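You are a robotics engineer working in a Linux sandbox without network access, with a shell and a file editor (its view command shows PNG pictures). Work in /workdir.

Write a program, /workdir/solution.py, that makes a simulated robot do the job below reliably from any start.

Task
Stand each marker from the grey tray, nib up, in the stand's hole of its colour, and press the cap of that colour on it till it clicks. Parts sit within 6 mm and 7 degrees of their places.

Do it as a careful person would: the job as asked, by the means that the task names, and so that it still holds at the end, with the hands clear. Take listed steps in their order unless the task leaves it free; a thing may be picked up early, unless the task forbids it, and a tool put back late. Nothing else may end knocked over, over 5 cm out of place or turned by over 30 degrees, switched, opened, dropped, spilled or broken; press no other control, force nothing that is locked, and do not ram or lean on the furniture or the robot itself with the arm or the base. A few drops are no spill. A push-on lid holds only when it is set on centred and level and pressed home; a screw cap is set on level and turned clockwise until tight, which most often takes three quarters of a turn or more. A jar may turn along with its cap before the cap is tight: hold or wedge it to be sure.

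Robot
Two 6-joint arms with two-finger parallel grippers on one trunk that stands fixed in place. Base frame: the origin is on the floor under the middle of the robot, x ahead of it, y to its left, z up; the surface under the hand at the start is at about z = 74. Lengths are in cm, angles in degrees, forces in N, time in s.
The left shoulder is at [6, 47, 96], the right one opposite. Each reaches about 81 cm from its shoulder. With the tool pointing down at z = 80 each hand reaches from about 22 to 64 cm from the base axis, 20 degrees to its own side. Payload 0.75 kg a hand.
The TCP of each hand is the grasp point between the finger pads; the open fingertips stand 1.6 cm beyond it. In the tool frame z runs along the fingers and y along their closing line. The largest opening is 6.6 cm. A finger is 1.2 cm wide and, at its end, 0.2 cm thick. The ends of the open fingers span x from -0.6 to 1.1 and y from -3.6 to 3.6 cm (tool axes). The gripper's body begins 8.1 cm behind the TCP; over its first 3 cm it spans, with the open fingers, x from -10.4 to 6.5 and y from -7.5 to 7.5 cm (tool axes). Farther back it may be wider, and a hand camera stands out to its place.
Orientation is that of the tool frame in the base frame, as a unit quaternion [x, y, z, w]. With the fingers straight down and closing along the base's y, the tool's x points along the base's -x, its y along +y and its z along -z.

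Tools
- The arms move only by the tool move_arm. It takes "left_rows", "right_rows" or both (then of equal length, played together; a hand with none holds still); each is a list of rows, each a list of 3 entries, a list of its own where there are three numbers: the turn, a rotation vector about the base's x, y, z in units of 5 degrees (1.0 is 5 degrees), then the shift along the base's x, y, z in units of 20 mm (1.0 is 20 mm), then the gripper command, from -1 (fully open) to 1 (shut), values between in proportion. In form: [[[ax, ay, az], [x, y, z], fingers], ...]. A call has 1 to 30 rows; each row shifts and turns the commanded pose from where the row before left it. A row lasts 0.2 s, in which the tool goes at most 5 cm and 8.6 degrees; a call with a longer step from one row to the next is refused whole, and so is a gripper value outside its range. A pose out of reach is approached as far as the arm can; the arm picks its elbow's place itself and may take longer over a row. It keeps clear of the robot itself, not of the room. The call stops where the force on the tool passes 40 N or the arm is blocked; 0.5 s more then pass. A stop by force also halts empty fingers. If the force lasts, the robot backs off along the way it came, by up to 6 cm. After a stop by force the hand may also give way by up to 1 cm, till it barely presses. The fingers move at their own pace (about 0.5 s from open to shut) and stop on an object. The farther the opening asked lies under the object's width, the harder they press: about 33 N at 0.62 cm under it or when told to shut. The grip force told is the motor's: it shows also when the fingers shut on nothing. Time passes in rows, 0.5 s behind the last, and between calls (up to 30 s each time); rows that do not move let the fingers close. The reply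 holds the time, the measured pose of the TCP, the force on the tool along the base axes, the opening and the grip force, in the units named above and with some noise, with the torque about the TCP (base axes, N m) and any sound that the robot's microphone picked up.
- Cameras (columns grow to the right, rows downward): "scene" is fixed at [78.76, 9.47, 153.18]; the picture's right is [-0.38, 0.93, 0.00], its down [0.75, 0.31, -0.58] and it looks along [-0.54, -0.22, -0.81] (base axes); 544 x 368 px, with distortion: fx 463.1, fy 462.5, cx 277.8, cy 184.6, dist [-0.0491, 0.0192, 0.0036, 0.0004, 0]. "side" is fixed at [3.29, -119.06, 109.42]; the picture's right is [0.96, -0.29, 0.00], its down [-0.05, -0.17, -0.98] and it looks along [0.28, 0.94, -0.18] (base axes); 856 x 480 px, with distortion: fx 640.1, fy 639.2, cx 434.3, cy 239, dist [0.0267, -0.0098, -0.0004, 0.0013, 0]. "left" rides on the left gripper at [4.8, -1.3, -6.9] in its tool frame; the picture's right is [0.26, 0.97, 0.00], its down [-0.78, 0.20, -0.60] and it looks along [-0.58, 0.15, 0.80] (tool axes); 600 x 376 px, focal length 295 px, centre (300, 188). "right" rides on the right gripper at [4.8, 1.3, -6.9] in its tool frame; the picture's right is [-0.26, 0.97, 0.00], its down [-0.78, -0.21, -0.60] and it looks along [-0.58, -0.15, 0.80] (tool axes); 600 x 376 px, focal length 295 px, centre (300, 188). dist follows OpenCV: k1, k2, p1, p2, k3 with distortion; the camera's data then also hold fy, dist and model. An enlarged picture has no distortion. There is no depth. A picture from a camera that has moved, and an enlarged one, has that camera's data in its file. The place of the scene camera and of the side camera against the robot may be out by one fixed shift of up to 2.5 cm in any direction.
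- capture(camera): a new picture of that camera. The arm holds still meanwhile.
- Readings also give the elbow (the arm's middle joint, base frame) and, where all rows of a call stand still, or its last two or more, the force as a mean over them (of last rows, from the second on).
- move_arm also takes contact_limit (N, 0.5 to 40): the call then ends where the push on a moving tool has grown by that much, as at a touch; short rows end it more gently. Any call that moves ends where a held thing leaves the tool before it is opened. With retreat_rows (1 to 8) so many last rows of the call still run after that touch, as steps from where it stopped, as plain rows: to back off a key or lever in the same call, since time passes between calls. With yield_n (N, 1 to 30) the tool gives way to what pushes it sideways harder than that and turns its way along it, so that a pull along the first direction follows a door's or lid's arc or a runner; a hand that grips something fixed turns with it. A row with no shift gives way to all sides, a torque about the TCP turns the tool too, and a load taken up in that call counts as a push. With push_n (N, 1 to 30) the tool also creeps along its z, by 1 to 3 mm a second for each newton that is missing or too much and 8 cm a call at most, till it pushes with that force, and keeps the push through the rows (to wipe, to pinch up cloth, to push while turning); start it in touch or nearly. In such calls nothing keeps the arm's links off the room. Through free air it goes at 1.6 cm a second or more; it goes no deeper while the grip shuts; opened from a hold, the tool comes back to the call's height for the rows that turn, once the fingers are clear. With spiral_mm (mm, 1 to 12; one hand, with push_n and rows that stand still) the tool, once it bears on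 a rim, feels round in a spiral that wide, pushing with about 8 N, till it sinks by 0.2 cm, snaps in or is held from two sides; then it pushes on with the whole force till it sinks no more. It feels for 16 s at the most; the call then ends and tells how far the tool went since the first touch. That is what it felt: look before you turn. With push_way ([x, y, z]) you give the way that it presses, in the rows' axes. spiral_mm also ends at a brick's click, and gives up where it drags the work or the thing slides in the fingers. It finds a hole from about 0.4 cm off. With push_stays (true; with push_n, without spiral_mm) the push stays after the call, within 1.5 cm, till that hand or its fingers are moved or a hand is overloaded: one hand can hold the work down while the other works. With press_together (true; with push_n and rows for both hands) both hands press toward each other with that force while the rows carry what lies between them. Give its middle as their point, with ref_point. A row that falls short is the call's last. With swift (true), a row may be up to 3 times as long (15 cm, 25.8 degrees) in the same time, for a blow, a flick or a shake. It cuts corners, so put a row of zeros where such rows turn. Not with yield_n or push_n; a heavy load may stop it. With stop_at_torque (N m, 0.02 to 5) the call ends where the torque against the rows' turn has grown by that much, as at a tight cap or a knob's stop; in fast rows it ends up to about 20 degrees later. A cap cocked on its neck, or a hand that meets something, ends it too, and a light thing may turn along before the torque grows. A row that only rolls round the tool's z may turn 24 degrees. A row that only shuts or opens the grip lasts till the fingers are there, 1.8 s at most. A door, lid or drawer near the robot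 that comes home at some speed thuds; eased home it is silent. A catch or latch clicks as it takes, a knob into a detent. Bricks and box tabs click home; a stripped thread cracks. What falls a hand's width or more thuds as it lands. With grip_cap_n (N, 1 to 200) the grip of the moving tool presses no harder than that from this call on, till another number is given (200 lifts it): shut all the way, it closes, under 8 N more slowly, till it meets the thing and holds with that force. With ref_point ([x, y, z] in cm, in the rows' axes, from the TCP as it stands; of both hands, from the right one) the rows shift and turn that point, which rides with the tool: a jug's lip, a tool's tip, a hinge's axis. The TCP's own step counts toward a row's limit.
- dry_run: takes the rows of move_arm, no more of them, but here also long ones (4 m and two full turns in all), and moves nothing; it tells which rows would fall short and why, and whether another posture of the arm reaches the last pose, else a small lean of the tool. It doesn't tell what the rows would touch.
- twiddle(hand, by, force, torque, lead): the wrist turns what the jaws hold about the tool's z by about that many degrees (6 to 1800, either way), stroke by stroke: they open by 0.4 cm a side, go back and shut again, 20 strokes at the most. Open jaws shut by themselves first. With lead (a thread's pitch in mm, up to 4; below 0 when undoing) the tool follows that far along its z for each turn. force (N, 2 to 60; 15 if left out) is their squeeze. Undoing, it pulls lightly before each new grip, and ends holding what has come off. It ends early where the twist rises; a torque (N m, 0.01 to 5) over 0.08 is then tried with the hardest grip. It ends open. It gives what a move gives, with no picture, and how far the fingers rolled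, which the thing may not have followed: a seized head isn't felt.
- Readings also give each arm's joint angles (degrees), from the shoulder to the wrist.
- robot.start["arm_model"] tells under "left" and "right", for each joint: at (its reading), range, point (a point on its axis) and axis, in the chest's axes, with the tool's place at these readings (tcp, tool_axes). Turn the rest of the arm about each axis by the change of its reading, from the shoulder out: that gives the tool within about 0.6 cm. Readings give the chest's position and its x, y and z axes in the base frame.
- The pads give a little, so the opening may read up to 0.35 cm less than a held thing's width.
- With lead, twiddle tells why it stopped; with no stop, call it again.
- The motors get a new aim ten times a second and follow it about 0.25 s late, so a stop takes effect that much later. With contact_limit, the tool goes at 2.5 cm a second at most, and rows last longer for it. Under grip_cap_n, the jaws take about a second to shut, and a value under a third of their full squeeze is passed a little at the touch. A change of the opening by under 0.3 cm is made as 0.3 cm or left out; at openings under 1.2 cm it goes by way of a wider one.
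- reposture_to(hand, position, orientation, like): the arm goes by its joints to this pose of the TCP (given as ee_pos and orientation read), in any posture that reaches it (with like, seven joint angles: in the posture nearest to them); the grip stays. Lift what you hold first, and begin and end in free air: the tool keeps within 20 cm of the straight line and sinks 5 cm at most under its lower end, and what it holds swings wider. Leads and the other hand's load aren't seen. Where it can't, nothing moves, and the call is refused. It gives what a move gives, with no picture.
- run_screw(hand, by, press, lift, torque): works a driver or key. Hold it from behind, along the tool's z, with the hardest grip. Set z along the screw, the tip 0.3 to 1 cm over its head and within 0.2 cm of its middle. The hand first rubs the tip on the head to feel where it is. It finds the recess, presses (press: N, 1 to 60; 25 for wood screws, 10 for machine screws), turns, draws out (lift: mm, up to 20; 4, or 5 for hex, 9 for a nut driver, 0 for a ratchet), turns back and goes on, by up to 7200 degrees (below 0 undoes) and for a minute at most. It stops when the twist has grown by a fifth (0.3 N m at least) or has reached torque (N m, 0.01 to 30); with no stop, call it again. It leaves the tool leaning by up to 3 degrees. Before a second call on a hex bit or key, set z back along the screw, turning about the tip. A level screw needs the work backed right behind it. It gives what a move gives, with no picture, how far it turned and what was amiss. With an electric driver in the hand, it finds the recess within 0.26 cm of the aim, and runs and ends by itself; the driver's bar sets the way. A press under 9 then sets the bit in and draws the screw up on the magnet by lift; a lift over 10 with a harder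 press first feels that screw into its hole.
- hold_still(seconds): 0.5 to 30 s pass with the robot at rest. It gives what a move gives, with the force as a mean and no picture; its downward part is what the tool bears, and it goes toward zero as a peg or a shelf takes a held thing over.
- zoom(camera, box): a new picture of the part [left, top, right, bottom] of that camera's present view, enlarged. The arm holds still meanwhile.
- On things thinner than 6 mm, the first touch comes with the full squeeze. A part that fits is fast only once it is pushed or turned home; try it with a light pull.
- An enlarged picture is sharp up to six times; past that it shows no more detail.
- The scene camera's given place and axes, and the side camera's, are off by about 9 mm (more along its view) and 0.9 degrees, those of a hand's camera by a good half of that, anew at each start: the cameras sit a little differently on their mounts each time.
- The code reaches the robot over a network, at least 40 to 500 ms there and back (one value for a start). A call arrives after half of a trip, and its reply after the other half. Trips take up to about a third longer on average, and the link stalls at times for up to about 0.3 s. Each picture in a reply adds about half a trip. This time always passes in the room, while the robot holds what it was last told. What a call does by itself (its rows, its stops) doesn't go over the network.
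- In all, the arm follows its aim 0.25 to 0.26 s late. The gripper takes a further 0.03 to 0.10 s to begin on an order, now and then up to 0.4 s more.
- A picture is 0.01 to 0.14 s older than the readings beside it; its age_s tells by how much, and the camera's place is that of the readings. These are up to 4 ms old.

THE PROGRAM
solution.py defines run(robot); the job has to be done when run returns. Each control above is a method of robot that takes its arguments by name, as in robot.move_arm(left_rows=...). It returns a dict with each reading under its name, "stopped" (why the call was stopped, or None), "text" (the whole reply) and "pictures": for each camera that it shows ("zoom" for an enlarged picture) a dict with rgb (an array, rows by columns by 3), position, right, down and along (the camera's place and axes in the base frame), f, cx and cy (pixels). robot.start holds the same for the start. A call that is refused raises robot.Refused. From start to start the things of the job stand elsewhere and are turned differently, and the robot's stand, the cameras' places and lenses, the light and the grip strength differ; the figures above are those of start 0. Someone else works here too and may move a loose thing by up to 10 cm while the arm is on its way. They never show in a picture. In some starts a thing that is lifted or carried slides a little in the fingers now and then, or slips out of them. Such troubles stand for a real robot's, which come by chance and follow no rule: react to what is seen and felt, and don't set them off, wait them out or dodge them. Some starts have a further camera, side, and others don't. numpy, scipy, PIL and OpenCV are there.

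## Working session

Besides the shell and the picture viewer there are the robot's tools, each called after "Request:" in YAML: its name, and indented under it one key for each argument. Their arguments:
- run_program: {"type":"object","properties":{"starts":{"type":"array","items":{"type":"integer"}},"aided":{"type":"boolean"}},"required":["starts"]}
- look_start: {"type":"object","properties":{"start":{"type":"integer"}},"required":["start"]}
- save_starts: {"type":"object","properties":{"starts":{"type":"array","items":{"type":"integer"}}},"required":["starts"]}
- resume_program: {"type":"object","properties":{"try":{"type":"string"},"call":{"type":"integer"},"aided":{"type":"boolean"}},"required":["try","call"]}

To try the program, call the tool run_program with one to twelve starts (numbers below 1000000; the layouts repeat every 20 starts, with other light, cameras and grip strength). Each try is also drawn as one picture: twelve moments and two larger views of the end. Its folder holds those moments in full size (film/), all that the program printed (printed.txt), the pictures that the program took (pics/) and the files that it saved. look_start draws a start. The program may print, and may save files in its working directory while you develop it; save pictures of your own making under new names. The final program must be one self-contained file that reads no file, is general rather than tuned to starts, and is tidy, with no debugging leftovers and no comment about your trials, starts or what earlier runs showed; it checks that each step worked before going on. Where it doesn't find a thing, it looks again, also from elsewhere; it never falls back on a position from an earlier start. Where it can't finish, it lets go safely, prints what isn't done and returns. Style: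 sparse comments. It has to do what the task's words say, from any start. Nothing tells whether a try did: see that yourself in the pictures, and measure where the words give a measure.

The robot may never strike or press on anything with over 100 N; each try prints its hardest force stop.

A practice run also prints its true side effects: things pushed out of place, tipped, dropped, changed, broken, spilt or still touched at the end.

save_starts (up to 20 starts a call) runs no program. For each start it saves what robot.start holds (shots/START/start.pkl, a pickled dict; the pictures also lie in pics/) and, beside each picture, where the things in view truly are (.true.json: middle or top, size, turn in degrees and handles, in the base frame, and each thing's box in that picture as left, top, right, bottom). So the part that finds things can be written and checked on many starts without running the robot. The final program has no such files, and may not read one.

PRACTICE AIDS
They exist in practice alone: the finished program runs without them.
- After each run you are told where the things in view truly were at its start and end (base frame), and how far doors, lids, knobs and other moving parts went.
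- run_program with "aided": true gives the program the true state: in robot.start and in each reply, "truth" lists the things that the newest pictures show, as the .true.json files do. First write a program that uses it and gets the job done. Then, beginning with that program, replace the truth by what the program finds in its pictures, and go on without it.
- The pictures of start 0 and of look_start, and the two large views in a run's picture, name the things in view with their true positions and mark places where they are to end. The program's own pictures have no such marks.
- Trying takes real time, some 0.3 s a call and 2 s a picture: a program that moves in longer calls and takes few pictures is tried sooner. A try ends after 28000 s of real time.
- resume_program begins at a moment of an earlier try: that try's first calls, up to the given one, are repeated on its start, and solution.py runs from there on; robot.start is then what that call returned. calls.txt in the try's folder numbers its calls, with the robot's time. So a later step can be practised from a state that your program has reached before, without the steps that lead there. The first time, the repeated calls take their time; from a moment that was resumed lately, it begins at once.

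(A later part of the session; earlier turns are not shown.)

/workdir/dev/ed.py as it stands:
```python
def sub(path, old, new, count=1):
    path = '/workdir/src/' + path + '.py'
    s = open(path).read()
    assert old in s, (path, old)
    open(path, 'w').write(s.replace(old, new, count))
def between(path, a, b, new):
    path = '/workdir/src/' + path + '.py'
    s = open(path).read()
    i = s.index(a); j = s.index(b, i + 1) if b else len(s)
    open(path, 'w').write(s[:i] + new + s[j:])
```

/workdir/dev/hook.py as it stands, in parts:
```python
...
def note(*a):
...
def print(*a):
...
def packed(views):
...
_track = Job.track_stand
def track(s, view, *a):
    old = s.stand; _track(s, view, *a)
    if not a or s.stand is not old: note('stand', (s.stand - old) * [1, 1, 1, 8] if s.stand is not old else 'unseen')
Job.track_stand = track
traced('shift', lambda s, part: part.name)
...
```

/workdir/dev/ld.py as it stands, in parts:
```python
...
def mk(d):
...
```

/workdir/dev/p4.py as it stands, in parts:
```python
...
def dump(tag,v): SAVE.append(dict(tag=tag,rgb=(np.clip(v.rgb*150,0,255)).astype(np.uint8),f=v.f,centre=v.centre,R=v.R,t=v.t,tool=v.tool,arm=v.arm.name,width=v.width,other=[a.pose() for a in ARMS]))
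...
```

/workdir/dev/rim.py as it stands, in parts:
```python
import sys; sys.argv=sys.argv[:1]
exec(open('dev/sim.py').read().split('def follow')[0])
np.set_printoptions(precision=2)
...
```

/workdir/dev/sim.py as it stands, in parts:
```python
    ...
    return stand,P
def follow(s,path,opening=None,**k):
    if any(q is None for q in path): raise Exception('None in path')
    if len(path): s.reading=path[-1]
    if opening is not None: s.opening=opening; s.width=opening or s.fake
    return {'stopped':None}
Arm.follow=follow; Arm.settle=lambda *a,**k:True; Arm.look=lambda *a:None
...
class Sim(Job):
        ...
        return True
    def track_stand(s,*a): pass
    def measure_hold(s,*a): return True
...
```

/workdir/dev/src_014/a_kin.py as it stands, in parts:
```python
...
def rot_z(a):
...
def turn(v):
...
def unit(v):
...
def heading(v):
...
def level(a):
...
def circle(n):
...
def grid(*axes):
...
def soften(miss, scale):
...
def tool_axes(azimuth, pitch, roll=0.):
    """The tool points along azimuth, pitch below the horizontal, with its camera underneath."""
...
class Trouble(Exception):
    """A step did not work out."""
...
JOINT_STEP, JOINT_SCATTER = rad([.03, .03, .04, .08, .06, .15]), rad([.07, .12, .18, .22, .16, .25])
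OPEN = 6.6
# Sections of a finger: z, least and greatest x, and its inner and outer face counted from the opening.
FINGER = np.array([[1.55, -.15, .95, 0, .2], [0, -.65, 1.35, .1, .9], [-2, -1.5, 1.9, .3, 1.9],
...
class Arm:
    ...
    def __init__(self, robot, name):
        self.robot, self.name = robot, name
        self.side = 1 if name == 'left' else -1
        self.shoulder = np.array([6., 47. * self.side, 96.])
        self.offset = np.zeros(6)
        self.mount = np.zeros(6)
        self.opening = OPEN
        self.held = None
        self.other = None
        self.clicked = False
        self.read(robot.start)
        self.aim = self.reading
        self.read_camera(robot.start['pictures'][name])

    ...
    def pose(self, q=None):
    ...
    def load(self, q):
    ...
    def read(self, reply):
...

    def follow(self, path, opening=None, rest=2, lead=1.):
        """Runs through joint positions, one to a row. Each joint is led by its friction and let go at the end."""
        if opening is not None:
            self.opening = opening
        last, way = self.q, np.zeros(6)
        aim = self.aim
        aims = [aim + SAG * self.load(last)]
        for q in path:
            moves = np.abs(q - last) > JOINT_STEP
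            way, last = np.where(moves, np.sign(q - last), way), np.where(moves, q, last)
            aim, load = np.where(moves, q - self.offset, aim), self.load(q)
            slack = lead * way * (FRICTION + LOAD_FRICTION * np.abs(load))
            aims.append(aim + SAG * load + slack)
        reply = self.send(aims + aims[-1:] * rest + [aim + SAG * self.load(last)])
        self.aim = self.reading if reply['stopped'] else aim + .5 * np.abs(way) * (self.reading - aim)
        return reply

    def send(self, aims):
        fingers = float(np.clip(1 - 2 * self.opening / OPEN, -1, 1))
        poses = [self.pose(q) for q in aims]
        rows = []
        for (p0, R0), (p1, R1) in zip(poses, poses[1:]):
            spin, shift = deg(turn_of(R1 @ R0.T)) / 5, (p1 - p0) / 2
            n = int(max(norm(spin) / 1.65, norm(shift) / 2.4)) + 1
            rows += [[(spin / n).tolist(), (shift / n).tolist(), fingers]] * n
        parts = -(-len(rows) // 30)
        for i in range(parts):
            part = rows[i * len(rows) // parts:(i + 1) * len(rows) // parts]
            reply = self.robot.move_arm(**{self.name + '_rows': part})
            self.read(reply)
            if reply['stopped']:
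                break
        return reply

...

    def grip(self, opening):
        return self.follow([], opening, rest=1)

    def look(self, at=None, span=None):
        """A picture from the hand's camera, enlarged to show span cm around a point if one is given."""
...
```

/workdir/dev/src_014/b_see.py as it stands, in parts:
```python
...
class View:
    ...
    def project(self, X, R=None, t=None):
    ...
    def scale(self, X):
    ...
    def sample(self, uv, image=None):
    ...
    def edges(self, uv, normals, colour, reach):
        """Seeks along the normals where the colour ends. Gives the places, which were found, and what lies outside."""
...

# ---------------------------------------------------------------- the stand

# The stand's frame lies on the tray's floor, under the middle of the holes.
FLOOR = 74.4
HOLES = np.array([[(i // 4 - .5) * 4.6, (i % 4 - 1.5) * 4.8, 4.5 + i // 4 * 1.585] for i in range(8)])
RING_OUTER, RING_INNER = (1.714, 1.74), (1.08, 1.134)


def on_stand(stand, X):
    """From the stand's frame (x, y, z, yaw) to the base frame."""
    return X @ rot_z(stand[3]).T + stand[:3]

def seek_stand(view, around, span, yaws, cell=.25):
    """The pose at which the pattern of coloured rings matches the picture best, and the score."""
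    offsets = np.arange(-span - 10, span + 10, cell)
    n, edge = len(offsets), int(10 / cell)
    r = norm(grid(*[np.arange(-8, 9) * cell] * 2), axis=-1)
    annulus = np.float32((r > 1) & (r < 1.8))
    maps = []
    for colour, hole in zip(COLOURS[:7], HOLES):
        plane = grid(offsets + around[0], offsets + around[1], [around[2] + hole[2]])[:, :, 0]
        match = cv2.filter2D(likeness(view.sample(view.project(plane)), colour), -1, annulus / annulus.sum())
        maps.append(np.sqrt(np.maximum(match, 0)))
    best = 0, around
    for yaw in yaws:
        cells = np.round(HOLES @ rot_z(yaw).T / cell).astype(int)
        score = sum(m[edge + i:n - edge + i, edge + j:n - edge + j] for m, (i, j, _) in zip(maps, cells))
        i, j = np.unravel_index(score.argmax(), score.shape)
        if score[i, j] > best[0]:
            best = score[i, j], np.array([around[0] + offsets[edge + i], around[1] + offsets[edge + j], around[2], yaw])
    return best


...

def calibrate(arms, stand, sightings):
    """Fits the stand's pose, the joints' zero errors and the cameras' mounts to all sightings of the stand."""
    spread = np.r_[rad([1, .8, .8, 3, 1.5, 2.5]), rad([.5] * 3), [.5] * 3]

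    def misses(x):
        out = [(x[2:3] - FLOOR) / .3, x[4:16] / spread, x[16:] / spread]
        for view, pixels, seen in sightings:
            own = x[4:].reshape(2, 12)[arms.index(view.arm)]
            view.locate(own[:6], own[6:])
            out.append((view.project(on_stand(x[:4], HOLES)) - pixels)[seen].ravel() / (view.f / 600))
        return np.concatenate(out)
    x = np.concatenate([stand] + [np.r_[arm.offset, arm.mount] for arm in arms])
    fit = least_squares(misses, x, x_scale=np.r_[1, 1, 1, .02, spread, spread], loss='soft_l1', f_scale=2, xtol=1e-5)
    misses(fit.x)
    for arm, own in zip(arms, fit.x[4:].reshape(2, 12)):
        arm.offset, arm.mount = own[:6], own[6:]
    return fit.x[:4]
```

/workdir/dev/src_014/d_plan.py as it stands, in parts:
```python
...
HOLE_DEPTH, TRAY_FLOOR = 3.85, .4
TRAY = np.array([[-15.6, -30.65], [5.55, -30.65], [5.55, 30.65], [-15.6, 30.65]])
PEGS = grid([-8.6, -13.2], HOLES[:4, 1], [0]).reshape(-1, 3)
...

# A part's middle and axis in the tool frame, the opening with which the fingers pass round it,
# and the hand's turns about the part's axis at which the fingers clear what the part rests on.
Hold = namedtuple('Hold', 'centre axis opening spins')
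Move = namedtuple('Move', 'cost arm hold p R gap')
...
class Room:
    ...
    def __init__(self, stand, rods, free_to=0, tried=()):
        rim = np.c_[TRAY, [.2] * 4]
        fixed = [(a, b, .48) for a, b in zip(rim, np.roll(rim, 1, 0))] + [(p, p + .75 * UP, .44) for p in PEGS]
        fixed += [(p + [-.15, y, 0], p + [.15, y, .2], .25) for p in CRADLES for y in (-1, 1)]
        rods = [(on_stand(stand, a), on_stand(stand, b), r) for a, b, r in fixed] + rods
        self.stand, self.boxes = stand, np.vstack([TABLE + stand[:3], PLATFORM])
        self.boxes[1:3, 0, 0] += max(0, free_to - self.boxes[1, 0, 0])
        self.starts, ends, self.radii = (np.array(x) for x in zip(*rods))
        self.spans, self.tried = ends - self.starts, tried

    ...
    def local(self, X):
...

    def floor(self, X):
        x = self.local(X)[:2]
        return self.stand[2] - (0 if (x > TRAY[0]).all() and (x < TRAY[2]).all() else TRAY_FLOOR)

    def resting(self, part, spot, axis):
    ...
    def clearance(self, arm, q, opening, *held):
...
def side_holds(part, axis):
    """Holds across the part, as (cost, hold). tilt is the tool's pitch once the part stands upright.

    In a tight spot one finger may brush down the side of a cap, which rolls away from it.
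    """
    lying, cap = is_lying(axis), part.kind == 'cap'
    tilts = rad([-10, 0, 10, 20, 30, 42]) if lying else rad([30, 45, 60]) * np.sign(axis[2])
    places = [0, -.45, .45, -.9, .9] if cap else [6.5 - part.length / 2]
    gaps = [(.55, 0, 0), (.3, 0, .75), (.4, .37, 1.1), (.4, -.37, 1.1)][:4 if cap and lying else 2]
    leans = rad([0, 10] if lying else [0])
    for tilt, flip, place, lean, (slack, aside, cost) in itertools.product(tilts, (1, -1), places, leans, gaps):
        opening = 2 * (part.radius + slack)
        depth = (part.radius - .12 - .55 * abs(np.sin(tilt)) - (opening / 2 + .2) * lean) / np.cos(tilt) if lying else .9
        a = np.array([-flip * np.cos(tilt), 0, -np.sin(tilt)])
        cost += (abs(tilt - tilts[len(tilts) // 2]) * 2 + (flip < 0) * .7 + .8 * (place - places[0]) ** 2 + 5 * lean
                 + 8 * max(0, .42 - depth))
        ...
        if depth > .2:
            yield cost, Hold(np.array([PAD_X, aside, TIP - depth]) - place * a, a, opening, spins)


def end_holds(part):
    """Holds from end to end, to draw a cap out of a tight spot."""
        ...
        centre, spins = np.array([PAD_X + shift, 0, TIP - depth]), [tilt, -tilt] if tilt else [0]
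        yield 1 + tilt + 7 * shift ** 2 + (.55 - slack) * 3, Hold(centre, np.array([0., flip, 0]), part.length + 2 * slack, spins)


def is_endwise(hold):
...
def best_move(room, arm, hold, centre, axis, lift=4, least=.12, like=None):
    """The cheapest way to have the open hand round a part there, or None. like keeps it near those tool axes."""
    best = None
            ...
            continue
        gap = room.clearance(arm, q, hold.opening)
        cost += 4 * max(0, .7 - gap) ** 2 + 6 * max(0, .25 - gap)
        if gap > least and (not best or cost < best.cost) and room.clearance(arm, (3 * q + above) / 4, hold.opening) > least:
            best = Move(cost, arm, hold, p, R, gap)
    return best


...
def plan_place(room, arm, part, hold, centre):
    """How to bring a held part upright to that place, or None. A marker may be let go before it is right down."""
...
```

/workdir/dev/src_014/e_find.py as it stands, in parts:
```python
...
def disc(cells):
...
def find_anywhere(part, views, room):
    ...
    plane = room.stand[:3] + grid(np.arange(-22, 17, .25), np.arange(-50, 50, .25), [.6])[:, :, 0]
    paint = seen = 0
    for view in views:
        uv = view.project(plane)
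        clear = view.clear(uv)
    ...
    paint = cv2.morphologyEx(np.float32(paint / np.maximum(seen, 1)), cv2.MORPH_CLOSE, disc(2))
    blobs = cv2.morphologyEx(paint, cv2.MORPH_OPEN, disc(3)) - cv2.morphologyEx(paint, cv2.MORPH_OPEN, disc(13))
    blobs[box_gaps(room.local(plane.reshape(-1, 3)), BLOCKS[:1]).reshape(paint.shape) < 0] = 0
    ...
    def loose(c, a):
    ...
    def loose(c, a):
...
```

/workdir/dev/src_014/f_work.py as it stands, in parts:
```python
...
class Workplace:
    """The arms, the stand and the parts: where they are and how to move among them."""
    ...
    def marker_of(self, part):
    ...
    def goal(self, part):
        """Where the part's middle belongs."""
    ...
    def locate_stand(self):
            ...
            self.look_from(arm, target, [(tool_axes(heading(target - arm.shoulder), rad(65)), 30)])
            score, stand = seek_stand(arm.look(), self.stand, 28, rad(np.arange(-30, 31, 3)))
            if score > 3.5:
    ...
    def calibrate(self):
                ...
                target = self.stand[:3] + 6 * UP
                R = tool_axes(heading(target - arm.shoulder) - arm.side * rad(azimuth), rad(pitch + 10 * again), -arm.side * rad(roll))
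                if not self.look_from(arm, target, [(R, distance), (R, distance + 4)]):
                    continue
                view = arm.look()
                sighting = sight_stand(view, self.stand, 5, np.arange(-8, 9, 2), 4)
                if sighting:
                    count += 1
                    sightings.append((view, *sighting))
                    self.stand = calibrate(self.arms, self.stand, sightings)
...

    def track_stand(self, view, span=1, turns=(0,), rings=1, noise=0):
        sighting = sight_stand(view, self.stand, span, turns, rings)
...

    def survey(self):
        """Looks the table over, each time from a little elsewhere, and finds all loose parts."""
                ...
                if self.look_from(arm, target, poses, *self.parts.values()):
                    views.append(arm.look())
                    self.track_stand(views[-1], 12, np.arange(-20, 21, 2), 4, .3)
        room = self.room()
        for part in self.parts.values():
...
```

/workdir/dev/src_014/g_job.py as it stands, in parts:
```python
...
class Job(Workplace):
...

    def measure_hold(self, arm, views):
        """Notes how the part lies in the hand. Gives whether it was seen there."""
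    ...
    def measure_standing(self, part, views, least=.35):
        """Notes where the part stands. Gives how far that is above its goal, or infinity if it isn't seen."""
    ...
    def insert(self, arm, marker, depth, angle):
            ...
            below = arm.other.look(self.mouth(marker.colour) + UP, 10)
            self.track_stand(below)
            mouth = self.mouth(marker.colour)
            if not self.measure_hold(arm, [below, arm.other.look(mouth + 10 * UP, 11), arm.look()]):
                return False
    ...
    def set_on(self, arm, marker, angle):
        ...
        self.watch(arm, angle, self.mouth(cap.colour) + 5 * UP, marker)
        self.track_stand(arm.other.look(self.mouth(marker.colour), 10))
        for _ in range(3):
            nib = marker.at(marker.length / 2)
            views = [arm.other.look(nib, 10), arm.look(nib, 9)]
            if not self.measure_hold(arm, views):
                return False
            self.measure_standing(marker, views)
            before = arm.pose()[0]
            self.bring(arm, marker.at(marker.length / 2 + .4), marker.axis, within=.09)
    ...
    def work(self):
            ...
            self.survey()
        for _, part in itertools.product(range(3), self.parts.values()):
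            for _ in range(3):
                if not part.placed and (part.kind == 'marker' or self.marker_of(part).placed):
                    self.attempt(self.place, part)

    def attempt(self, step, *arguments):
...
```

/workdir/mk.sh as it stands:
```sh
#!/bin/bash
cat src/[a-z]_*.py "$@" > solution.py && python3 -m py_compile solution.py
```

View /workdir/view/a.png

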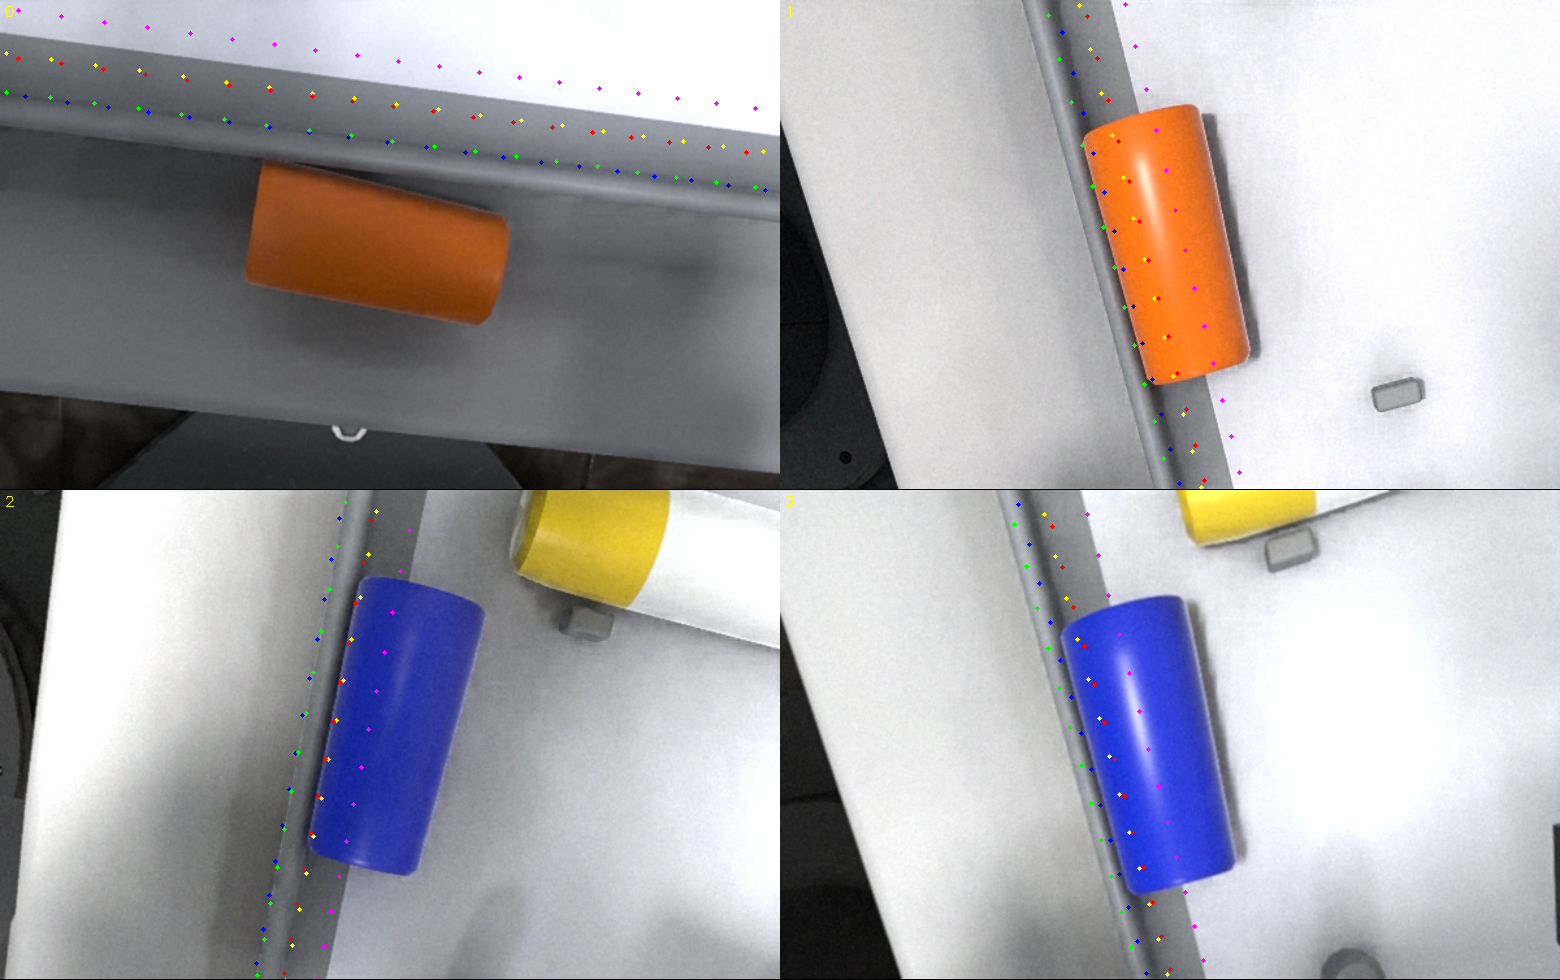

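Request:
resume_program:
  try: "016_start102"
  call: 526
  aided: true

```text
start 102: the program ran to its end; ended at 1202 s after 8 calls; force stops 0; side effects: tried orange cap is still touched; picture: runs/022_start102/film.png
truly, at the start (base frame, cm): yellow sketch marker middle [47.2, 7.5, 75.1], turned -90.0 degrees; pink sketch marker middle [47.2, -20.5, 75.1], turned -90.0 degrees; purple sketch marker middle [47.2, 16.5, 75.1], turned -90.0 degrees; orange sketch marker middle [47.2, -29.5, 75.1], turned -90.0 degrees; black whiteboard marker middle [46.5, 12.0, 75.2], turned -90.0 degrees; blue whiteboard marker middle [46.5, -34.0, 75.2], turned -90.0 degrees; red whiteboard marker middle [46.5, 21.0, 75.2], turned -90.0 degrees; green whiteboard marker middle [46.5, -25.0, 75.2], turned -90.0 degrees; black cap middle [36.8, -14.0, 74.8], turned -129.0 degrees; blue cap middle [42.5, -10.0, 75.2], turned 40.0 degrees; red cap middle [41.3, -17.5, 75.2], turned 91.0 degrees; green cap middle [37.4, -30.9, 74.8], turned -99.0 degrees; yellow cap middle [45.6, -15.5, 75.1], turned 160.0 degrees; pink cap middle [46.1, -5.8, 75.1], turned 50.0 degrees; purple cap middle [55.8, -21.5, 75.1], turned -17.0 degrees; orange cap middle [37.6, 2.9, 74.7], turned -101.0 degrees
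truly, at the end (base frame, cm): yellow sketch marker middle [47.1, 7.4, 75.1], turned -90.0 degrees; pink sketch marker middle [52.3, -4.2, 81.5], turned -79.0 degrees; purple sketch marker middle [52.2, -9.1, 81.5], turned -130.0 degrees; orange sketch marker middle [52.3, -13.8, 81.5], turned -88.0 degrees; black whiteboard marker middle [56.8, 0.6, 82.4], turned -144.0 degrees; blue whiteboard marker middle [56.8, -4.3, 82.4], turned -76.0 degrees; red whiteboard marker middle [56.9, -9.1, 82.4], turned -127.0 degrees; green whiteboard marker middle [56.9, -13.9, 82.4], turned -74.0 degrees; black cap middle [56.8, 0.6, 87.4], turned -158.0 degrees; blue cap middle [56.8, -4.3, 87.4], turned -165.0 degrees; red cap middle [56.9, -9.1, 87.4], turned -165.0 degrees; green cap middle [56.9, -13.9, 87.4], turned -168.0 degrees; yellow cap middle [45.6, -15.5, 75.1], turned 82.0 degrees; pink cap middle [52.3, -4.2, 87.4], turned -163.0 degrees; purple cap middle [52.3, -9.1, 87.4], turned -164.0 degrees; orange cap middle [37.3, 3.7, 76.6], turned -68.0 degrees
[36.86, 3.41, 75.69] 2.98 33.1 1174.3 None
[36.7, 3.76, 77.57] 2.98 33.2 1176.1 None
held [[37.4, 3.2, 76.6]]
[36.93, 3.05, 76.39] 2.98 33.1 1198.5 None
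[36.81, 3.0, 76.38] 4.18 0.1 1200.1 None
[36.56, 3.68, 77.47] 4.18 0.1 1201.8 None
free [[37.3, 3.7, 76.6]]
```

```bash
cd /workdir; cat > /tmp/e1.py <<'E'
import sys; sys.path.insert(0,'dev')
from ed import *
# grip force
sub('a_kin', "        self.opening = OPEN\n", "        self.opening, self.squeeze = OPEN, FIRM\n")
sub('a_kin', "OPEN = 6.6\n", "OPEN, GENTLE, FIRM = 6.6, 7, 200\n")
sub('a_kin', "    def follow(self, path, opening=None, rest=2, lead=1.):", "    def follow(self, path, rest=2, lead=1.):")
sub('a_kin', """        if opening is not None:
            self.opening = opening
""", "")
sub('a_kin', "self.robot.move_arm(**{self.name + '_rows': part})", "self.robot.move_arm(**{self.name + '_rows': part}, grip_cap_n=self.squeeze)")
sub('a_kin', """    def grip(self, opening):
        return self.follow([], opening, rest=1)
""", """    def grip(self, opening, squeeze=FIRM):
        self.opening, self.squeeze = opening, squeeze
        self.follow([], rest=1)
""")
E
grep -n "follow(\|\.grip(" src/*.py; grep -h "text" runs/021_start102/printed.txt | head -3; sed -n 1,8p runs/021_start102/calls.txt; tail -38 runs/021_start102/calls.txt | head -12
```

```text
src/a_kin.py:190:    def follow(self, path, opening=None, rest=2, lead=1.):
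src/a_kin.py:253:            self.follow([self.q + step], lead=.85)
src/a_kin.py:267:        return self.follow([], opening, rest=1)
src/f_work.py:51:        stopped = arm.follow(path)['stopped']
src/g_job.py:48:                        arm.grip(opening)
src/g_job.py:51:                        arm.grip(opening)
src/g_job.py:103:        arm.grip(hold.opening)
src/g_job.py:113:            arm.grip(0)
src/g_job.py:118:            arm.grip(hold.opening)
src/g_job.py:149:        arm.grip(hold.opening)
src/g_job.py:234:        arm.grip(2 * part.radius + 1)
src/g_job.py:324:                arm.grip(0)
1 4.8 s move_arm
2 9.4 s move_arm
3 13.6 s move_arm
4 13.7 s capture
5 18.5 s move_arm
6 18.6 s capture
7 22.9 s move_arm
8 26.9 s move_arm
526 1173.0 s move_arm
527 1173.0 s capture
528 1175.5 s move_arm
529 1177.3 s move_arm
530 1177.3 s capture
531 1198.0 s hold_still
532 1199.7 s move_arm
533 1201.5 s move_arm
534 1203.3 s move_arm
535 1203.3 s capture
536 1205.1 s move_arm
537 1207.1 s move_arm
```

```bash
cd /workdir; cat > /tmp/e1.py <<'E'
import sys; sys.path.insert(0,'dev')
from ed import *
# ---- gentle end holds
sub('a_kin', "OPEN = 6.6\n", "OPEN, GENTLE, FIRM = 6.6, 8, 200\n")
sub('a_kin', "    def follow(self, path, opening=None, rest=2, lead=1.):", "    def follow(self, path, rest=2, lead=1., **options):")
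sub('a_kin', """        if opening is not None:
            self.opening = opening
""", "")
sub('a_kin', "[aim + SAG * self.load(last)])\n        self.aim", "[aim + SAG * self.load(last)], **options)\n        self.aim")
sub('a_kin', "    def send(self, aims):", "    def send(self, aims, **options):")
sub('a_kin', "self.robot.move_arm(**{self.name + '_rows': part})", "self.robot.move_arm(**{self.name + '_rows': part}, **options)")
sub('a_kin', """    def grip(self, opening):
        return self.follow([], opening, rest=1)
""", """    def grip(self, opening, squeeze=FIRM):
        self.opening = opening
        self.follow([], rest=1, grip_cap_n=squeeze)
""")
# ---- stand tracking over several views
between('b_see', "def seek_stand(", "def calibrate(", '''def seek_stand(views, around, span, turns, cell=.25):
    """The score and the pose at which the pattern of coloured rings matches the pictures best. turns are in degrees."""
    offsets = np.arange(-span - 10, span + 10, cell)
    n, edge = len(offsets), int(10 / cell)
    r = norm(grid(*[np.arange(-8, 9) * cell] * 2), axis=-1)
    annulus = np.float32((r > 1) & (r < 1.8))
    maps = []
    for colour, hole in zip(COLOURS[:7], HOLES):
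        plane = grid(offsets + around[0], offsets + around[1], [around[2] + hole[2]])[:, :, 0]
        match = cv2.filter2D(paint_at(views, plane, colour), -1, annulus / annulus.sum())
        maps.append(np.sqrt(np.maximum(match, 0)))
    best = 0, around
    for yaw in around[3] + rad(turns):
        cells = np.round(HOLES @ rot_z(yaw).T / cell).astype(int)
        score = sum(m[edge + i:n - edge + i, edge + j:n - edge + j] for m, (i, j, _) in zip(maps, cells))
        i, j = np.unravel_index(score.argmax(), score.shape)
        if score[i, j] > best[0]:
            best = score[i, j], np.array([around[0] + offsets[edge + i], around[1] + offsets[edge + j], around[2], yaw])
    return best


def sight_stand(view, stand, least):
    """Fits the rings' edges. Gives a Sighting, or None if fewer than least rings are well seen."""
    R, t = view.R, view.t
    rim = circle(36)
    for reach in (10, 7, 4, 2.5, 2):
        points, pixels, normals, seen = [], [], [], np.zeros(8)
        for i, colour in enumerate(COLOURS):
            rims = [on_stand(stand, HOLES[i] + rim * r[i // 4]) for r in (RING_OUTER, RING_INNER)]
            outer, inner = (view.project(X, R, t) for X in rims)
            along = np.roll(outer, -1, 0) - np.roll(outer, 1, 0)
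            n = unit(along[:, ::-1] * [1, -1])
            n *= np.sign(((outer - inner) * n).sum())
            wide = ((outer - inner) * n).sum(1) > 3.2
            for X, uv, way in [(rims[0], outer, n), (rims[1], inner, -n)][:1 if reach > 3 else 2]:
                found, good, beyond = view.edges(uv, way, colour, reach)
                if reach < 3:
                    good &= wide & (beyond[:, 0] > 1.15 * beyond[:, 2]) & (beyond[:, 0] > .25)
                points.append(X[good]), pixels.append(found[good]), normals.append(way[good])
                seen[i] += good.sum()
        points, pixels, normals = map(np.vstack, (points, pixels, normals))
        if len(points) < 40:
            return None

        def misses(x):
            return np.r_[((view.project(points, R @ turn(x[:3]), t + x[3:]) - pixels) * normals).sum(1), 10 * x[:3], .5 * x[3:]]
        fit = least_squares(misses, np.zeros(6), loss='cauchy', f_scale=reach / 5, xtol=1e-4)
        R, t = R @ turn(fit.x[:3]), t + fit.x[3:]
    if (seen > 20).sum() < least or np.median(np.abs(fit.fun)) > .45:
        return None
    return Sighting(view, view.project(on_stand(stand, HOLES), R, t), seen > 20)


def moved_stand(stand, sightings):
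    """The stand's pose after these sightings. Mostly it stays put, but its tray is loose."""
    def misses(x):
        holes, shifts = on_stand(stand + np.insert(x[:3], 2, 0), HOLES), x[3:].reshape(-1, 2)
        errors = [(view.project(holes) - pixels)[seen] / view.scale(stand[:3]) + shift
                  for (view, pixels, seen), shift in zip(sightings, shifts)]
        return np.r_[np.vstack(errors).ravel() / .03, x[3:] / .04, soften(x[:3] / [.08, .08, .004], 1)]
    x = np.zeros(3 + 2 * len(sightings))
    return stand + np.insert(least_squares(misses, x, x_scale=np.r_[1, 1, .1, x[3:] + 1]).x[:3], 2, 0)


''')
sub('b_see', """RING_OUTER, RING_INNER = (1.714, 1.74), (1.08, 1.134)
""", """RING_OUTER, RING_INNER = (1.714, 1.74), (1.08, 1.134)

# A view, the pixels of the holes' middles in it and which of the rings were well seen.
Sighting = namedtuple('Sighting', 'view pixels seen')
""")
sub('b_see', """

# ---------------------------------------------------------------- the stand
""", '''

def paint_at(views, X, colour):
    """How well the places X match a colour, as a mean over the views that show them."""
    paint, seen = np.zeros((2,) + X.shape[:-1])
    for view in views:
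        uv = view.project(X)
        clear = view.clear(uv)
        paint, seen = paint + clear * view.sample(uv, view.paint(colour)), seen + clear
    return np.float32(paint / np.maximum(seen, 1))


# ---------------------------------------------------------------- the stand
''')
between('e_find', "    paint = seen = 0\n    for view in views:\n        uv = view.project(plane)", "    blobs = cv2", "    paint = cv2.morphologyEx(paint_at(views, plane, part.colour), cv2.MORPH_CLOSE, disc(2))\n")
sub('f_work', "seek_stand(arm.look(), self.stand, 28, rad(np.arange(-30, 31, 3)))", "seek_stand([arm.look()], self.stand, 28, np.arange(-30, 31, 3))")
sub('f_work', """                R = tool_axes(heading(target - arm.shoulder) - arm.side * rad(azimuth), rad(pitch + 10 * again), -arm.side * rad(roll))
""", """                azimuth = heading(target - arm.shoulder) - arm.side * rad(azimuth)
                R = tool_axes(azimuth, rad(pitch + 10 * again), -arm.side * rad(roll))
""")
sub('f_work', "sight_stand(view, self.stand, 5, np.arange(-8, 9, 2), 4)", "sight_stand(view, seek_stand([view], self.stand, 5, np.arange(-8, 9, 2))[1], 4)")
sub('f_work', "sightings.append((view, *sighting))", "sightings.append(sighting)")
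between('f_work', "    def track_stand(", "    def survey(", '''    def track_stand(self, views, near=False):
        """Finds the stand anew, and moves what rests on its tray along with it. Gives whether it was seen."""
        span, turns, rings, noise = (1, [0], 1, 0) if near else (12, np.arange(-20, 21, 2), 2, .3)
        _, rough = seek_stand(views, self.stand, span, turns)
        sightings = [s for s in (sight_stand(view, rough, rings) for view in views) if s]
        if not sightings:
            return False
        stand, room = moved_stand(self.stand, sightings), self.room()
        if norm((stand - self.stand) * [1, 1, 1, 8]) > noise:
            for part in self.parts.values():
                if part.centre is not None and room.on_tray(part.centre):
                    part.centre, part.axis = on_stand(stand, room.local(part.centre)), rot_z(stand[3] - self.stand[3]) @ part.axis
            self.stand = stand
        return True

''')
sub('f_work', """                    views.append(arm.look())
                    self.track_stand(views[-1], 12, np.arange(-20, 21, 2), 4, .3)
""", """                    views.append(arm.look())
            self.track_stand(views)
""")
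# ---- planning
sub('d_plan', "TRAY = np.array([[-15.6, -30.65], [5.55, -30.65], [5.55, 30.65], [-15.6, 30.65]])", "TRAY = np.array([[-15.95, -30.95], [5.9, -30.95], [5.9, 30.95], [-15.95, 30.95]])")
sub('d_plan', """        rim = np.c_[TRAY, [.2] * 4]
        fixed = [(a, b, .48) for a, b in zip(rim, np.roll(rim, 1, 0))] + [(p, p + .75 * UP, .44) for p in PEGS]
""", """        fixed = [(np.r_[a, z], np.r_[b, z], .27) for a, b in zip(TRAY, np.roll(TRAY, 1, 0)) for z in (0, .4)]
        fixed += [(p, p + .75 * UP, .44) for p in PEGS]
""")
sub('d_plan', """    def floor(self, X):
        x = self.local(X)[:2]
        return self.stand[2] - (0 if (x > TRAY[0]).all() and (x < TRAY[2]).all() else TRAY_FLOOR)
""", """    def on_tray(self, X):
        x = self.local(X)[:2]
        return (x > TRAY[0]).all() and (x < TRAY[2]).all()

    def floor(self, X):
        return self.stand[2] - (0 if self.on_tray(X) else TRAY_FLOOR)
""")
sub('d_plan', """# A part's middle and axis in the tool frame, the opening with which the fingers pass round it,
# and the hand's turns about the part's axis at which the fingers clear what the part rests on.
Hold = namedtuple('Hold', 'centre axis opening spins')""", """# A part's middle and axis in the tool frame, its width between the fingers, the opening with which they
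# pass round it, and the hand's turns about the part's axis at which they clear what the part rests on.
Hold = namedtuple('Hold', 'centre axis width opening spins')""")
sub('d_plan', "if cap else [6.5 - part.length / 2]", "if cap else 6.5 - part.length / 2 + np.array([0, 1.2, -1.2])")
sub('d_plan', "- place * a, a, opening, spins)", "- place * a, a, 2 * part.radius, opening, spins)")
sub('d_plan', """        yield 1 + tilt + 7 * shift ** 2 + (.55 - slack) * 3, Hold(centre, np.array([0., flip, 0]), part.length + 2 * slack, spins)""",
"""        cost = 1 + tilt + 7 * shift ** 2 + (.55 - slack) * 3
        yield cost, Hold(centre, np.array([0., flip, 0]), part.length, part.length + 2 * slack, spins)""")
sub('d_plan', '"""The cheapest way to have the open hand round a part there, or None.', '"""The cheapest way to shut the hand on a part there, or None.')
sub('d_plan', """        gap = room.clearance(arm, q, hold.opening)
        cost +=""", """        gap = room.clearance(arm, q, hold.opening)
        if gap > least:
            gap = min(gap, room.clearance(arm, q, hold.width))
        cost +=""")
# ---- job
sub('g_job', """            arm.grip(0)
        width = part.length if is_endwise(hold) else 2 * part.radius
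        if arm.opening or not width - .55 < arm.width < width + .25:
""", """            # Squeezed hard from end to end, a cap's mouth can jam on the fingertip.
            arm.grip(0, GENTLE if is_endwise(hold) else FIRM)
        if arm.opening or not hold.width - .4 < arm.width < hold.width + .03:
""")
sub('g_job', """                arm.grip(0)
                if arm.width > .5:""", """                arm.follow([])
                if arm.width > .5:""")
sub('g_job', '''    def measure_hold(self, arm, views):''', '''    def check_stand(self, close_view):
        """Gives whether the stand is seen. Raises Trouble if it is no longer where the hands have gone to."""
        before = self.stand
        seen = self.track_stand([close_view], near=True) or self.track_stand([arm.look() for arm in self.arms])
        if norm((self.stand - before) * [1, 1, 1, 8]) > 1.5:
            raise Trouble('the stand has moved')
        return seen

    def measure_hold(self, arm, views):''')
sub('g_job', """            self.track_stand(below)
            mouth = self.mouth(marker.colour)
""", """            if not self.check_stand(below):
                return False
            mouth = self.mouth(marker.colour)
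""")
sub('g_job', """        self.track_stand(arm.other.look(self.mouth(marker.colour), 10))
""", """        self.check_stand(arm.other.look(self.mouth(marker.colour), 10))
""")
sub('g_job', """            if not self.measure_hold(arm, views):
                return False
            self.measure_standing(marker, views)
""", """            marker.placed = self.measure_standing(marker, views) < np.inf
            if not (marker.placed and self.measure_hold(arm, views)):
                return False
""")
sub('g_job', """        for _, part in itertools.product(range(3), self.parts.values()):
            for _ in range(3):
                if not part.placed and (part.kind == 'marker' or self.marker_of(part).placed):
                    self.attempt(self.place, part)
""", """        for colour in np.repeat(ORDER * 3, 6):
            marker, cap = self.parts['marker', colour], self.parts['cap', colour]
            if not cap.placed:
                self.attempt(self.place, cap if marker.placed else marker)
""")
E
python3 /tmp/e1.py && ./mk.sh && grep -n "floor\|TRAY\b" src/*.py | head -20
```

```text
src/b_see.py:153:# The stand's frame lies on the tray's floor, under the middle of the holes.
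src/d_plan.py:6:TRAY = np.array([[-15.95, -30.95], [5.9, -30.95], [5.9, 30.95], [-15.95, 30.95]])
src/d_plan.py:79:        fixed = [(np.r_[a, z], np.r_[b, z], .27) for a, b in zip(TRAY, np.roll(TRAY, 1, 0)) for z in (0, .4)]
src/d_plan.py:103:        return (x > TRAY[0]).all() and (x < TRAY[2]).all()
src/d_plan.py:105:    def floor(self, X):
src/d_plan.py:110:        return np.r_[spot[:2], self.floor(spot) + (part.radius if is_lying(axis) else part.length / 2)]
src/g_job.py:143:        p = move.p + max(0, room.floor(centre) + .1 - lowest) * UP
```

```bash
cd /workdir; python3 - <<'E'
s=open('dev/hook.py').read()
a=s.index('def track(s, view'); b=s.index('Job.track_stand = track')
s=s[:a]+'''def track(s, views, near=False):
    old = s.stand; r = _track(s, views, near)
    if near or not r or len(views) < 3 or s.stand is not old: note('stand', '' if near else f'wide{len(views)}', (s.stand - old) * [1, 1, 1, 8] if r else 'unseen')
    if KEEP and not r: pickle.dump((packed(views), old, near), open(f"u{STATE['n']:04d}.pkl", 'wb'))
    return r
'''+s[b:]
open('dev/hook.py','w').write(s)
s=open('dev/sim.py').read()
s=s.replace("def follow(s,path,opening=None,**k):","def follow(s,path,**k):").replace("    if opening is not None: s.opening=opening; s.width=opening or s.fake\n","    s.width=s.opening or s.fake-.1\n").replace("def track_stand(s,*a): pass","def track_stand(s,*a,**k): return True")
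open('dev/sim.py','w').write(s)
E
cat > dev/trk.py <<'E'
exec(open('dev/ld.py').read())
from multiprocessing import Pool
def one(fn):
  D,stand,T=pickle.load(open(fn,'rb')); V=[mk(d) for d in D]; rng=np.random.default_rng(1); out=[]
  n=sum(t['centre'][2]>79 for k,t in T.items() if k.endswith('marker')); t0=time.time()
  W=Workplace.__new__(Workplace); W.parts={}; W.arms=[]; W.tried=[]
  for views in (V,V[:len(V)//2],V[len(V)//2:]):
    for d in (np.zeros(4),np.r_[4,-4,0,rad(5)],np.r_[-6,8,0,rad(-14)]):
      W.stand=stand+d; r=W.track_stand(views); out.append(f"{norm((W.stand-stand)*[1,1,1,8]):.2f}" if r else '----')
  return f"{fn[5:]} n{n} {time.time()-t0:.0f}s "+' '.join(out)
if __name__=='__main__':
  for l in Pool(2).imap(one,sys.argv[1:]): print(l,flush=True)
E
OMP_NUM_THREADS=1 python3 dev/trk.py runs/01[346]*/s0[3-9]*.pkl runs/016*/s00*.pkl
```

```text
013_start42/s0577.pkl n7 2s 0.00 0.20 0.20 0.00 0.28 0.28 0.00 0.08 0.07
013_start44/s0447.pkl n5 2s 0.00 0.08 0.08 0.00 0.11 0.11 0.00 0.14 0.15
013_start47/s0410.pkl n5 2s 0.00 0.08 0.08 0.00 0.04 0.04 0.00 0.13 0.13
013_start47/s0604.pkl n7 2s 0.00 0.09 0.11 0.00 0.16 0.17 0.00 0.03 0.03
013_start48/s0331.pkl n4 2s 0.00 0.04 0.04 0.00 0.09 0.09 0.00 0.01 0.01
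013_start51/s0328.pkl n4 2s 0.00 0.06 0.05 0.00 0.04 0.04 0.00 0.10 0.10
014_start52/s0532.pkl n6 3s 0.00 0.04 0.04 0.00 0.07 0.07 0.00 0.03 0.03
014_start53/s0541.pkl n7 3s 0.00 0.06 0.07 0.00 0.10 0.11 0.00 0.00 0.00
014_start57/s0547.pkl n7 3s 0.00 0.06 0.06 0.00 0.13 0.12 0.00 0.10 0.10
014_start62/s0650.pkl n8 3s 0.00 0.04 0.04 0.00 0.02 0.02 0.00 0.07 0.07
016_start102/s0578.pkl n7 4s 0.00 0.09 0.08 0.00 0.06 0.06 0.00 0.16 0.16
016_start102/s0611.pkl n7 4s 0.00 0.12 0.13 0.00 0.18 0.19 0.00 0.05 0.05
016_start102/s0644.pkl n7 3s 0.00 0.10 0.10 0.00 0.05 0.05 0.00 0.15 0.15
016_start102/s0711.pkl n8 3s 0.00 0.10 0.10 0.00 0.14 0.14 0.00 0.04 0.04
016_start107/s0436.pkl n5 3s 0.00 0.08 0.08 0.00 0.11 0.11 0.00 0.06 0.06
016_start110/s0599.pkl n7 4s 0.00 0.12 0.12 0.00 0.09 0.09 0.00 0.15 0.15
016_start102/s0078.pkl n0 4s 0.00 0.07 0.07 0.00 0.07 0.07 0.00 0.13 0.14
016_start107/s0079.pkl n0 4s 0.00 0.05 0.05 0.00 0.04 0.04 0.00 0.10 0.10
016_start108/s0080.pkl n0 4s 0.00 0.04 0.04 0.00 0.06 0.06 0.00 0.05 0.05
016_start110/s0078.pkl n0 4s 0.00 0.12 0.12 0.00 0.17 0.16 0.00 0.12 0.12
```

```bash
cd /workdir; export OMP_NUM_THREADS=1 OPENBLAS_NUM_THREADS=1; (timeout 570 python3 dev/sim.py 0 1 2 3 4 5 6 7 8 9 > /tmp/s0.txt 2>&1 &  timeout 570 python3 dev/sim.py 10 11 12 13 14 15 16 17 18 19 > /tmp/s1.txt 2>&1; wait); cat /tmp/s0.txt /tmp/s1.txt | cut -c1-420
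```

```text
0 [49.6 -6.5] 66s red r0.3/end ->(2,-26,90) red r0.1/20 blu r0.9/20a!0.24 gre l1.1/20!0.24 ->(-11,5,180) gre r0.1/20 bla r0.1/20 pur r1.1/20!0.22 pin r0.7/20a ora r1.7/30a yel r0.9/end!0.24 ->(0,-26,60) yel r0.1/20
1 [54.6 -1.5] 26s red l1.1/end ->(2,19,90) red l0.5/20 blu r1.4/20a gre l0.1/20 bla r0.1/20 pur l0.4/20f pin l0.7/20 ora l0.4/end ->(0,19,90) ora l0.1/20 yel r0.1/20
2 [54.6 -6.5] 75s red r0.1/20 blu r0.3/end ->(0,-26,-150) blu r0.4/20 gre r0.7/end ->(2,-22,-90) gre r0.1/20 bla r1.5/20 pin r0.1/-10 ->(0,-19,150) pur r1.2/0!0.21 pin r0.1/20 ora l1.8/end!0.15 ->(-11,5,180) ora r0.3/20 yel r0.7/20a
3 [49.5 -7.6] 28s (noview red marker) red r0.1/10 blu l0.1/20 gre l0.4/20 bla r1.5/0!0.18 pur r0.1/10 pin l0.1/20 ora l0.1/20 yelM l1.3/10 yel l0.1/20
4 [54.6 -1.5] 31s red r0.4/end ->(2,-19,-90) red r0.3/20 blu l0.8/10fa gre l0.3/20 bla l0.3/20a pur l0.3/end ->(0,19,90) pur l0.1/20 pin l0.3/0 ora r0.1/end ->(0,-26,150) ora r0.1/20 yel r0.1/end ->(0,-26,150) yel r0.1/10
5 [44.6 -6.5] 48s red r1.3/20a!0.20 ->(2,-24,-90) red r0.1/20 blu r1.4/0a!0.19 yel r0.3/end ->(2,-26,90) gre r0.6/end ->(-11,-5,180) gre r0.1/20 bla r0.3/20 pur l0.1/end ->(0,19,90) pur l0.1/20 pin l0.2/end ->(0,19,90) pin l0.1/10 ora r0.1/-10 yel r0.1/20
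6 [54.6 -6.5] 55s red r0.6/0a blu l1.2/end ->(2,26,90) blu l0.3/20 gre l0.1/20 ->(-11,5,180) gre r0.3/20 bla r0.4/30f pur l0.1/20 pin r0.8/end ->(0,-19,150) pin r0.1/20 ora r0.5/-10f ->(0,-26,60) ora r0.1/10 yel r0.7/end ->(0,-26,120) yel r0.1/20
7 [49.6  8.5] 109s bla r0.6/end ->(-11,-10,180) red r0.7/end ->(2,-26,90) red r0.7/10 blu l0.3/20a gre l0.4/0 bla l0.5/20 pur r1.0/end ->(0,-19,180) pur r0.1/20 pin l1.0/-10 ora l0.3/-10a yel r0.9/end!0.24 ->(0,-24,-90) yel r0.1/20 ->(-11,-5,180) yel l0.1/20
8 [49.6 -6.5] 53s red l0.3/20 blu l0.6/-10 ->(2,24,90) blu l0.1/20 gre r0.5/10f bla r1.5/end!0.18 ->(2,-22,-90) bla r0.1/20 pur r0.7/20a pin r0.3/20 ora l1.8/30a!0.15 yel r0.3/end ->(0,-26,60) yel r0.1/20
9 [44.6 -1.5] 34s red r1.6/10!0.17 blu l0.6/end ->(2,26,90) blu l0.1/20 gre l0.2/20 bla l0.3/45 pur r0.4/end ->(2,-19,-90) pur r0.1/20 pin l0.7/10 ora l0.8/0a yel l0.4/0a
10 [49.5  2.6] 53s red r1.5/20a!0.18 (noview blue marker) blu r0.4/20 gre l1.0/20 bla r0.1/20 pin l0.4/10 ->(0,19,0) pur l0.8/20a pin l0.1/10 ora l0.1/20 yel r2.1/20a!0.12
11 [49.6 -6.5] 39s red r0.8/20a blu r0.1/0 gre r1.0/end!0.23 ->(0,-19,150) gre r0.1/20 bla r1.0/20 pur r0.3/20a pin r0.9/end!0.24 ->(0,-17,-120) pin r0.1/20 ora l0.1/20 yel l0.6/10a
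12 [49.6 -1.5] 21s red l1.1/0 blu l0.1/0 gre r0.2/end ->(0,-19,150) gre r0.1/20 bla l0.6/20 pur l0.2/end ->(0,19,90) pur l0.1/20 pin l0.1/20 ora l0.8/30 ->(0,19,60) ora l0.1/20 yel r0.2/end ->(0,-26,60) yel r0.2/20
13 [49.6  3.5] 23s red r0.4/0 blu l0.2/10 gre l0.3/45 bla r0.1/end ->(0,-19,150) bla r0.1/20 pur l0.3/end ->(0,19,180) pur l0.1/20 pin r0.4/end ->(0,-17,-120) pin r0.1/20 ora r0.6/end ->(0,-26,60) ora r0.1/10 yel r0.1/20
14 [44.6 -1.5] 37s red l0.4/0 blu r1.3/end!0.20 ->(2,-19,90) blu r0.1/10 pur r0.2/-10a ->(2,-19,-90) gre r0.8/end ->(2,-26,90) gre r0.1/20 bla r0.1/end ->(2,-26,-90) bla r0.1/20 pur r0.1/20 pin r0.1/-10f ->(2,-26,90) pin r0.1/10 ora l0.7/end ->(0,22,90) ora l0.1/20 yel l0.3/20f
15 [49.6 -6.5] 42s red r0.9/end!0.24 ->(-11,0,180) red r0.1/20 blu r0.3/end ->(2,-17,-90) blu r0.1/20 gre r0.9/0a bla r0.1/end ->(2,-17,-90) bla r0.1/30 pur r1.0/20a pin r0.8/end!0.25 ->(0,-17,180) pin r0.1/20 ora l0.9/end!0.24 ->(0,19,-150) ora l0.1/20 yel r0.1/20
16 [44.6 -1.5] 46s red r0.2/end ->(2,-24,90) red r0.1/10 blu r0.1/20 gre r0.7/0f ->(0,-19,150) gre r0.1/20 bla l1.9/20a!0.15 pur l0.7/45 pin r0.1/end ->(0,-17,150) pin r0.2/20 ora r1.4/end ->(0,-26,150) ora r0.1/20 yel r1.0/0a!0.23
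17 [49.6  3.5] 28s red l0.5/0a blu l0.1/end ->(2,17,90) blu l0.1/20 gre l0.1/end ->(2,17,90) gre l0.1/30 bla r0.6/20 pur r0.1/0 pin r0.7/45 ora r0.6/end ->(0,-26,150) ora r0.1/20 yel l0.5/end ->(0,17,180) yel l0.1/20
18 [49.6 -1.5] 28s red r0.1/end ->(2,-22,90) red r0.1/10 blu r0.1/10 gre l0.1/20f bla r0.1/end ->(2,-19,-90) bla r0.1/20 pur r0.7/42a pin l0.1/end ->(0,19,180) pin l0.1/20 ora l0.7/20a yel r0.5/end ->(0,-26,60) yel r0.2/20
19 [44.6 -6.5] 41s red r1.1/end ->(2,-17,-90) red r0.1/20 blu l0.8/end ->(2,26,-90) blu l0.1/20 gre l0.1/end ->(0,26,180) gre l0.1/20 bla r0.3/end ->(0,-19,150) bla r0.1/20 pur r0.3/20 pin r0.9/end!0.24 ->(0,-17,150) pin r0.2/20 ora l0.1/20 yel r0.1/10
```

```bash
cd /workdir; cat > dev/fault.py <<'E'


# ================= fault injection (development only)
RNG = np.random.default_rng(); FAULT = dict(drop=set(RNG.choice(14, 3, replace=False) + 2), shift={int(RNG.integers(3, 15))}, n=0)
_go, _fetch = Job.go, Job.fetch
def fetch(s, part):
    m = _fetch(s, part); FAULT['n'] += 1; FAULT['now'] = FAULT['n'] in FAULT['drop']
    if FAULT['n'] in FAULT['shift'] and not FAULT['now']:
        d = np.r_[level(RNG.uniform(0, 6.3))[:2] * RNG.uniform(3, 7), 0, rad(RNG.uniform(-8, 8))]; room = s.room(); new = s.stand + d
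        for p in s.parts.values():
            if p.centre is not None and room.on_tray(p.centre): p.centre, p.axis = on_stand(new, room.local(p.centre)), rot_z(d[3]) @ p.axis
        s.stand = new; print('INJECT shift', d); note('shift', d)
        m = plan_place(s.room(s.marker_of(part)), m.arm, part, m.arm.held[1], s.goal(part))
        if not m: raise Trouble('injected shift unreachable')
    return m
def go(s, arm, path):
    if arm.held and FAULT.get('now'):
        FAULT['now'] = False; k = int(RNG.uniform(.05, .9) * len(path)) + 1; _go(s, arm, path[:k])
        arm.grip(3.5); arm.grip(0); print(f'INJECT drop {arm.held[0].name} at {arm.pose()[0]}')
        raise Trouble('the held thing left the tool')
    _go(s, arm, path)
Job.fetch, Job.go = fetch, go
E
./mk.sh dev/hook.py dev/fault.py
```

```text
(no output)
```

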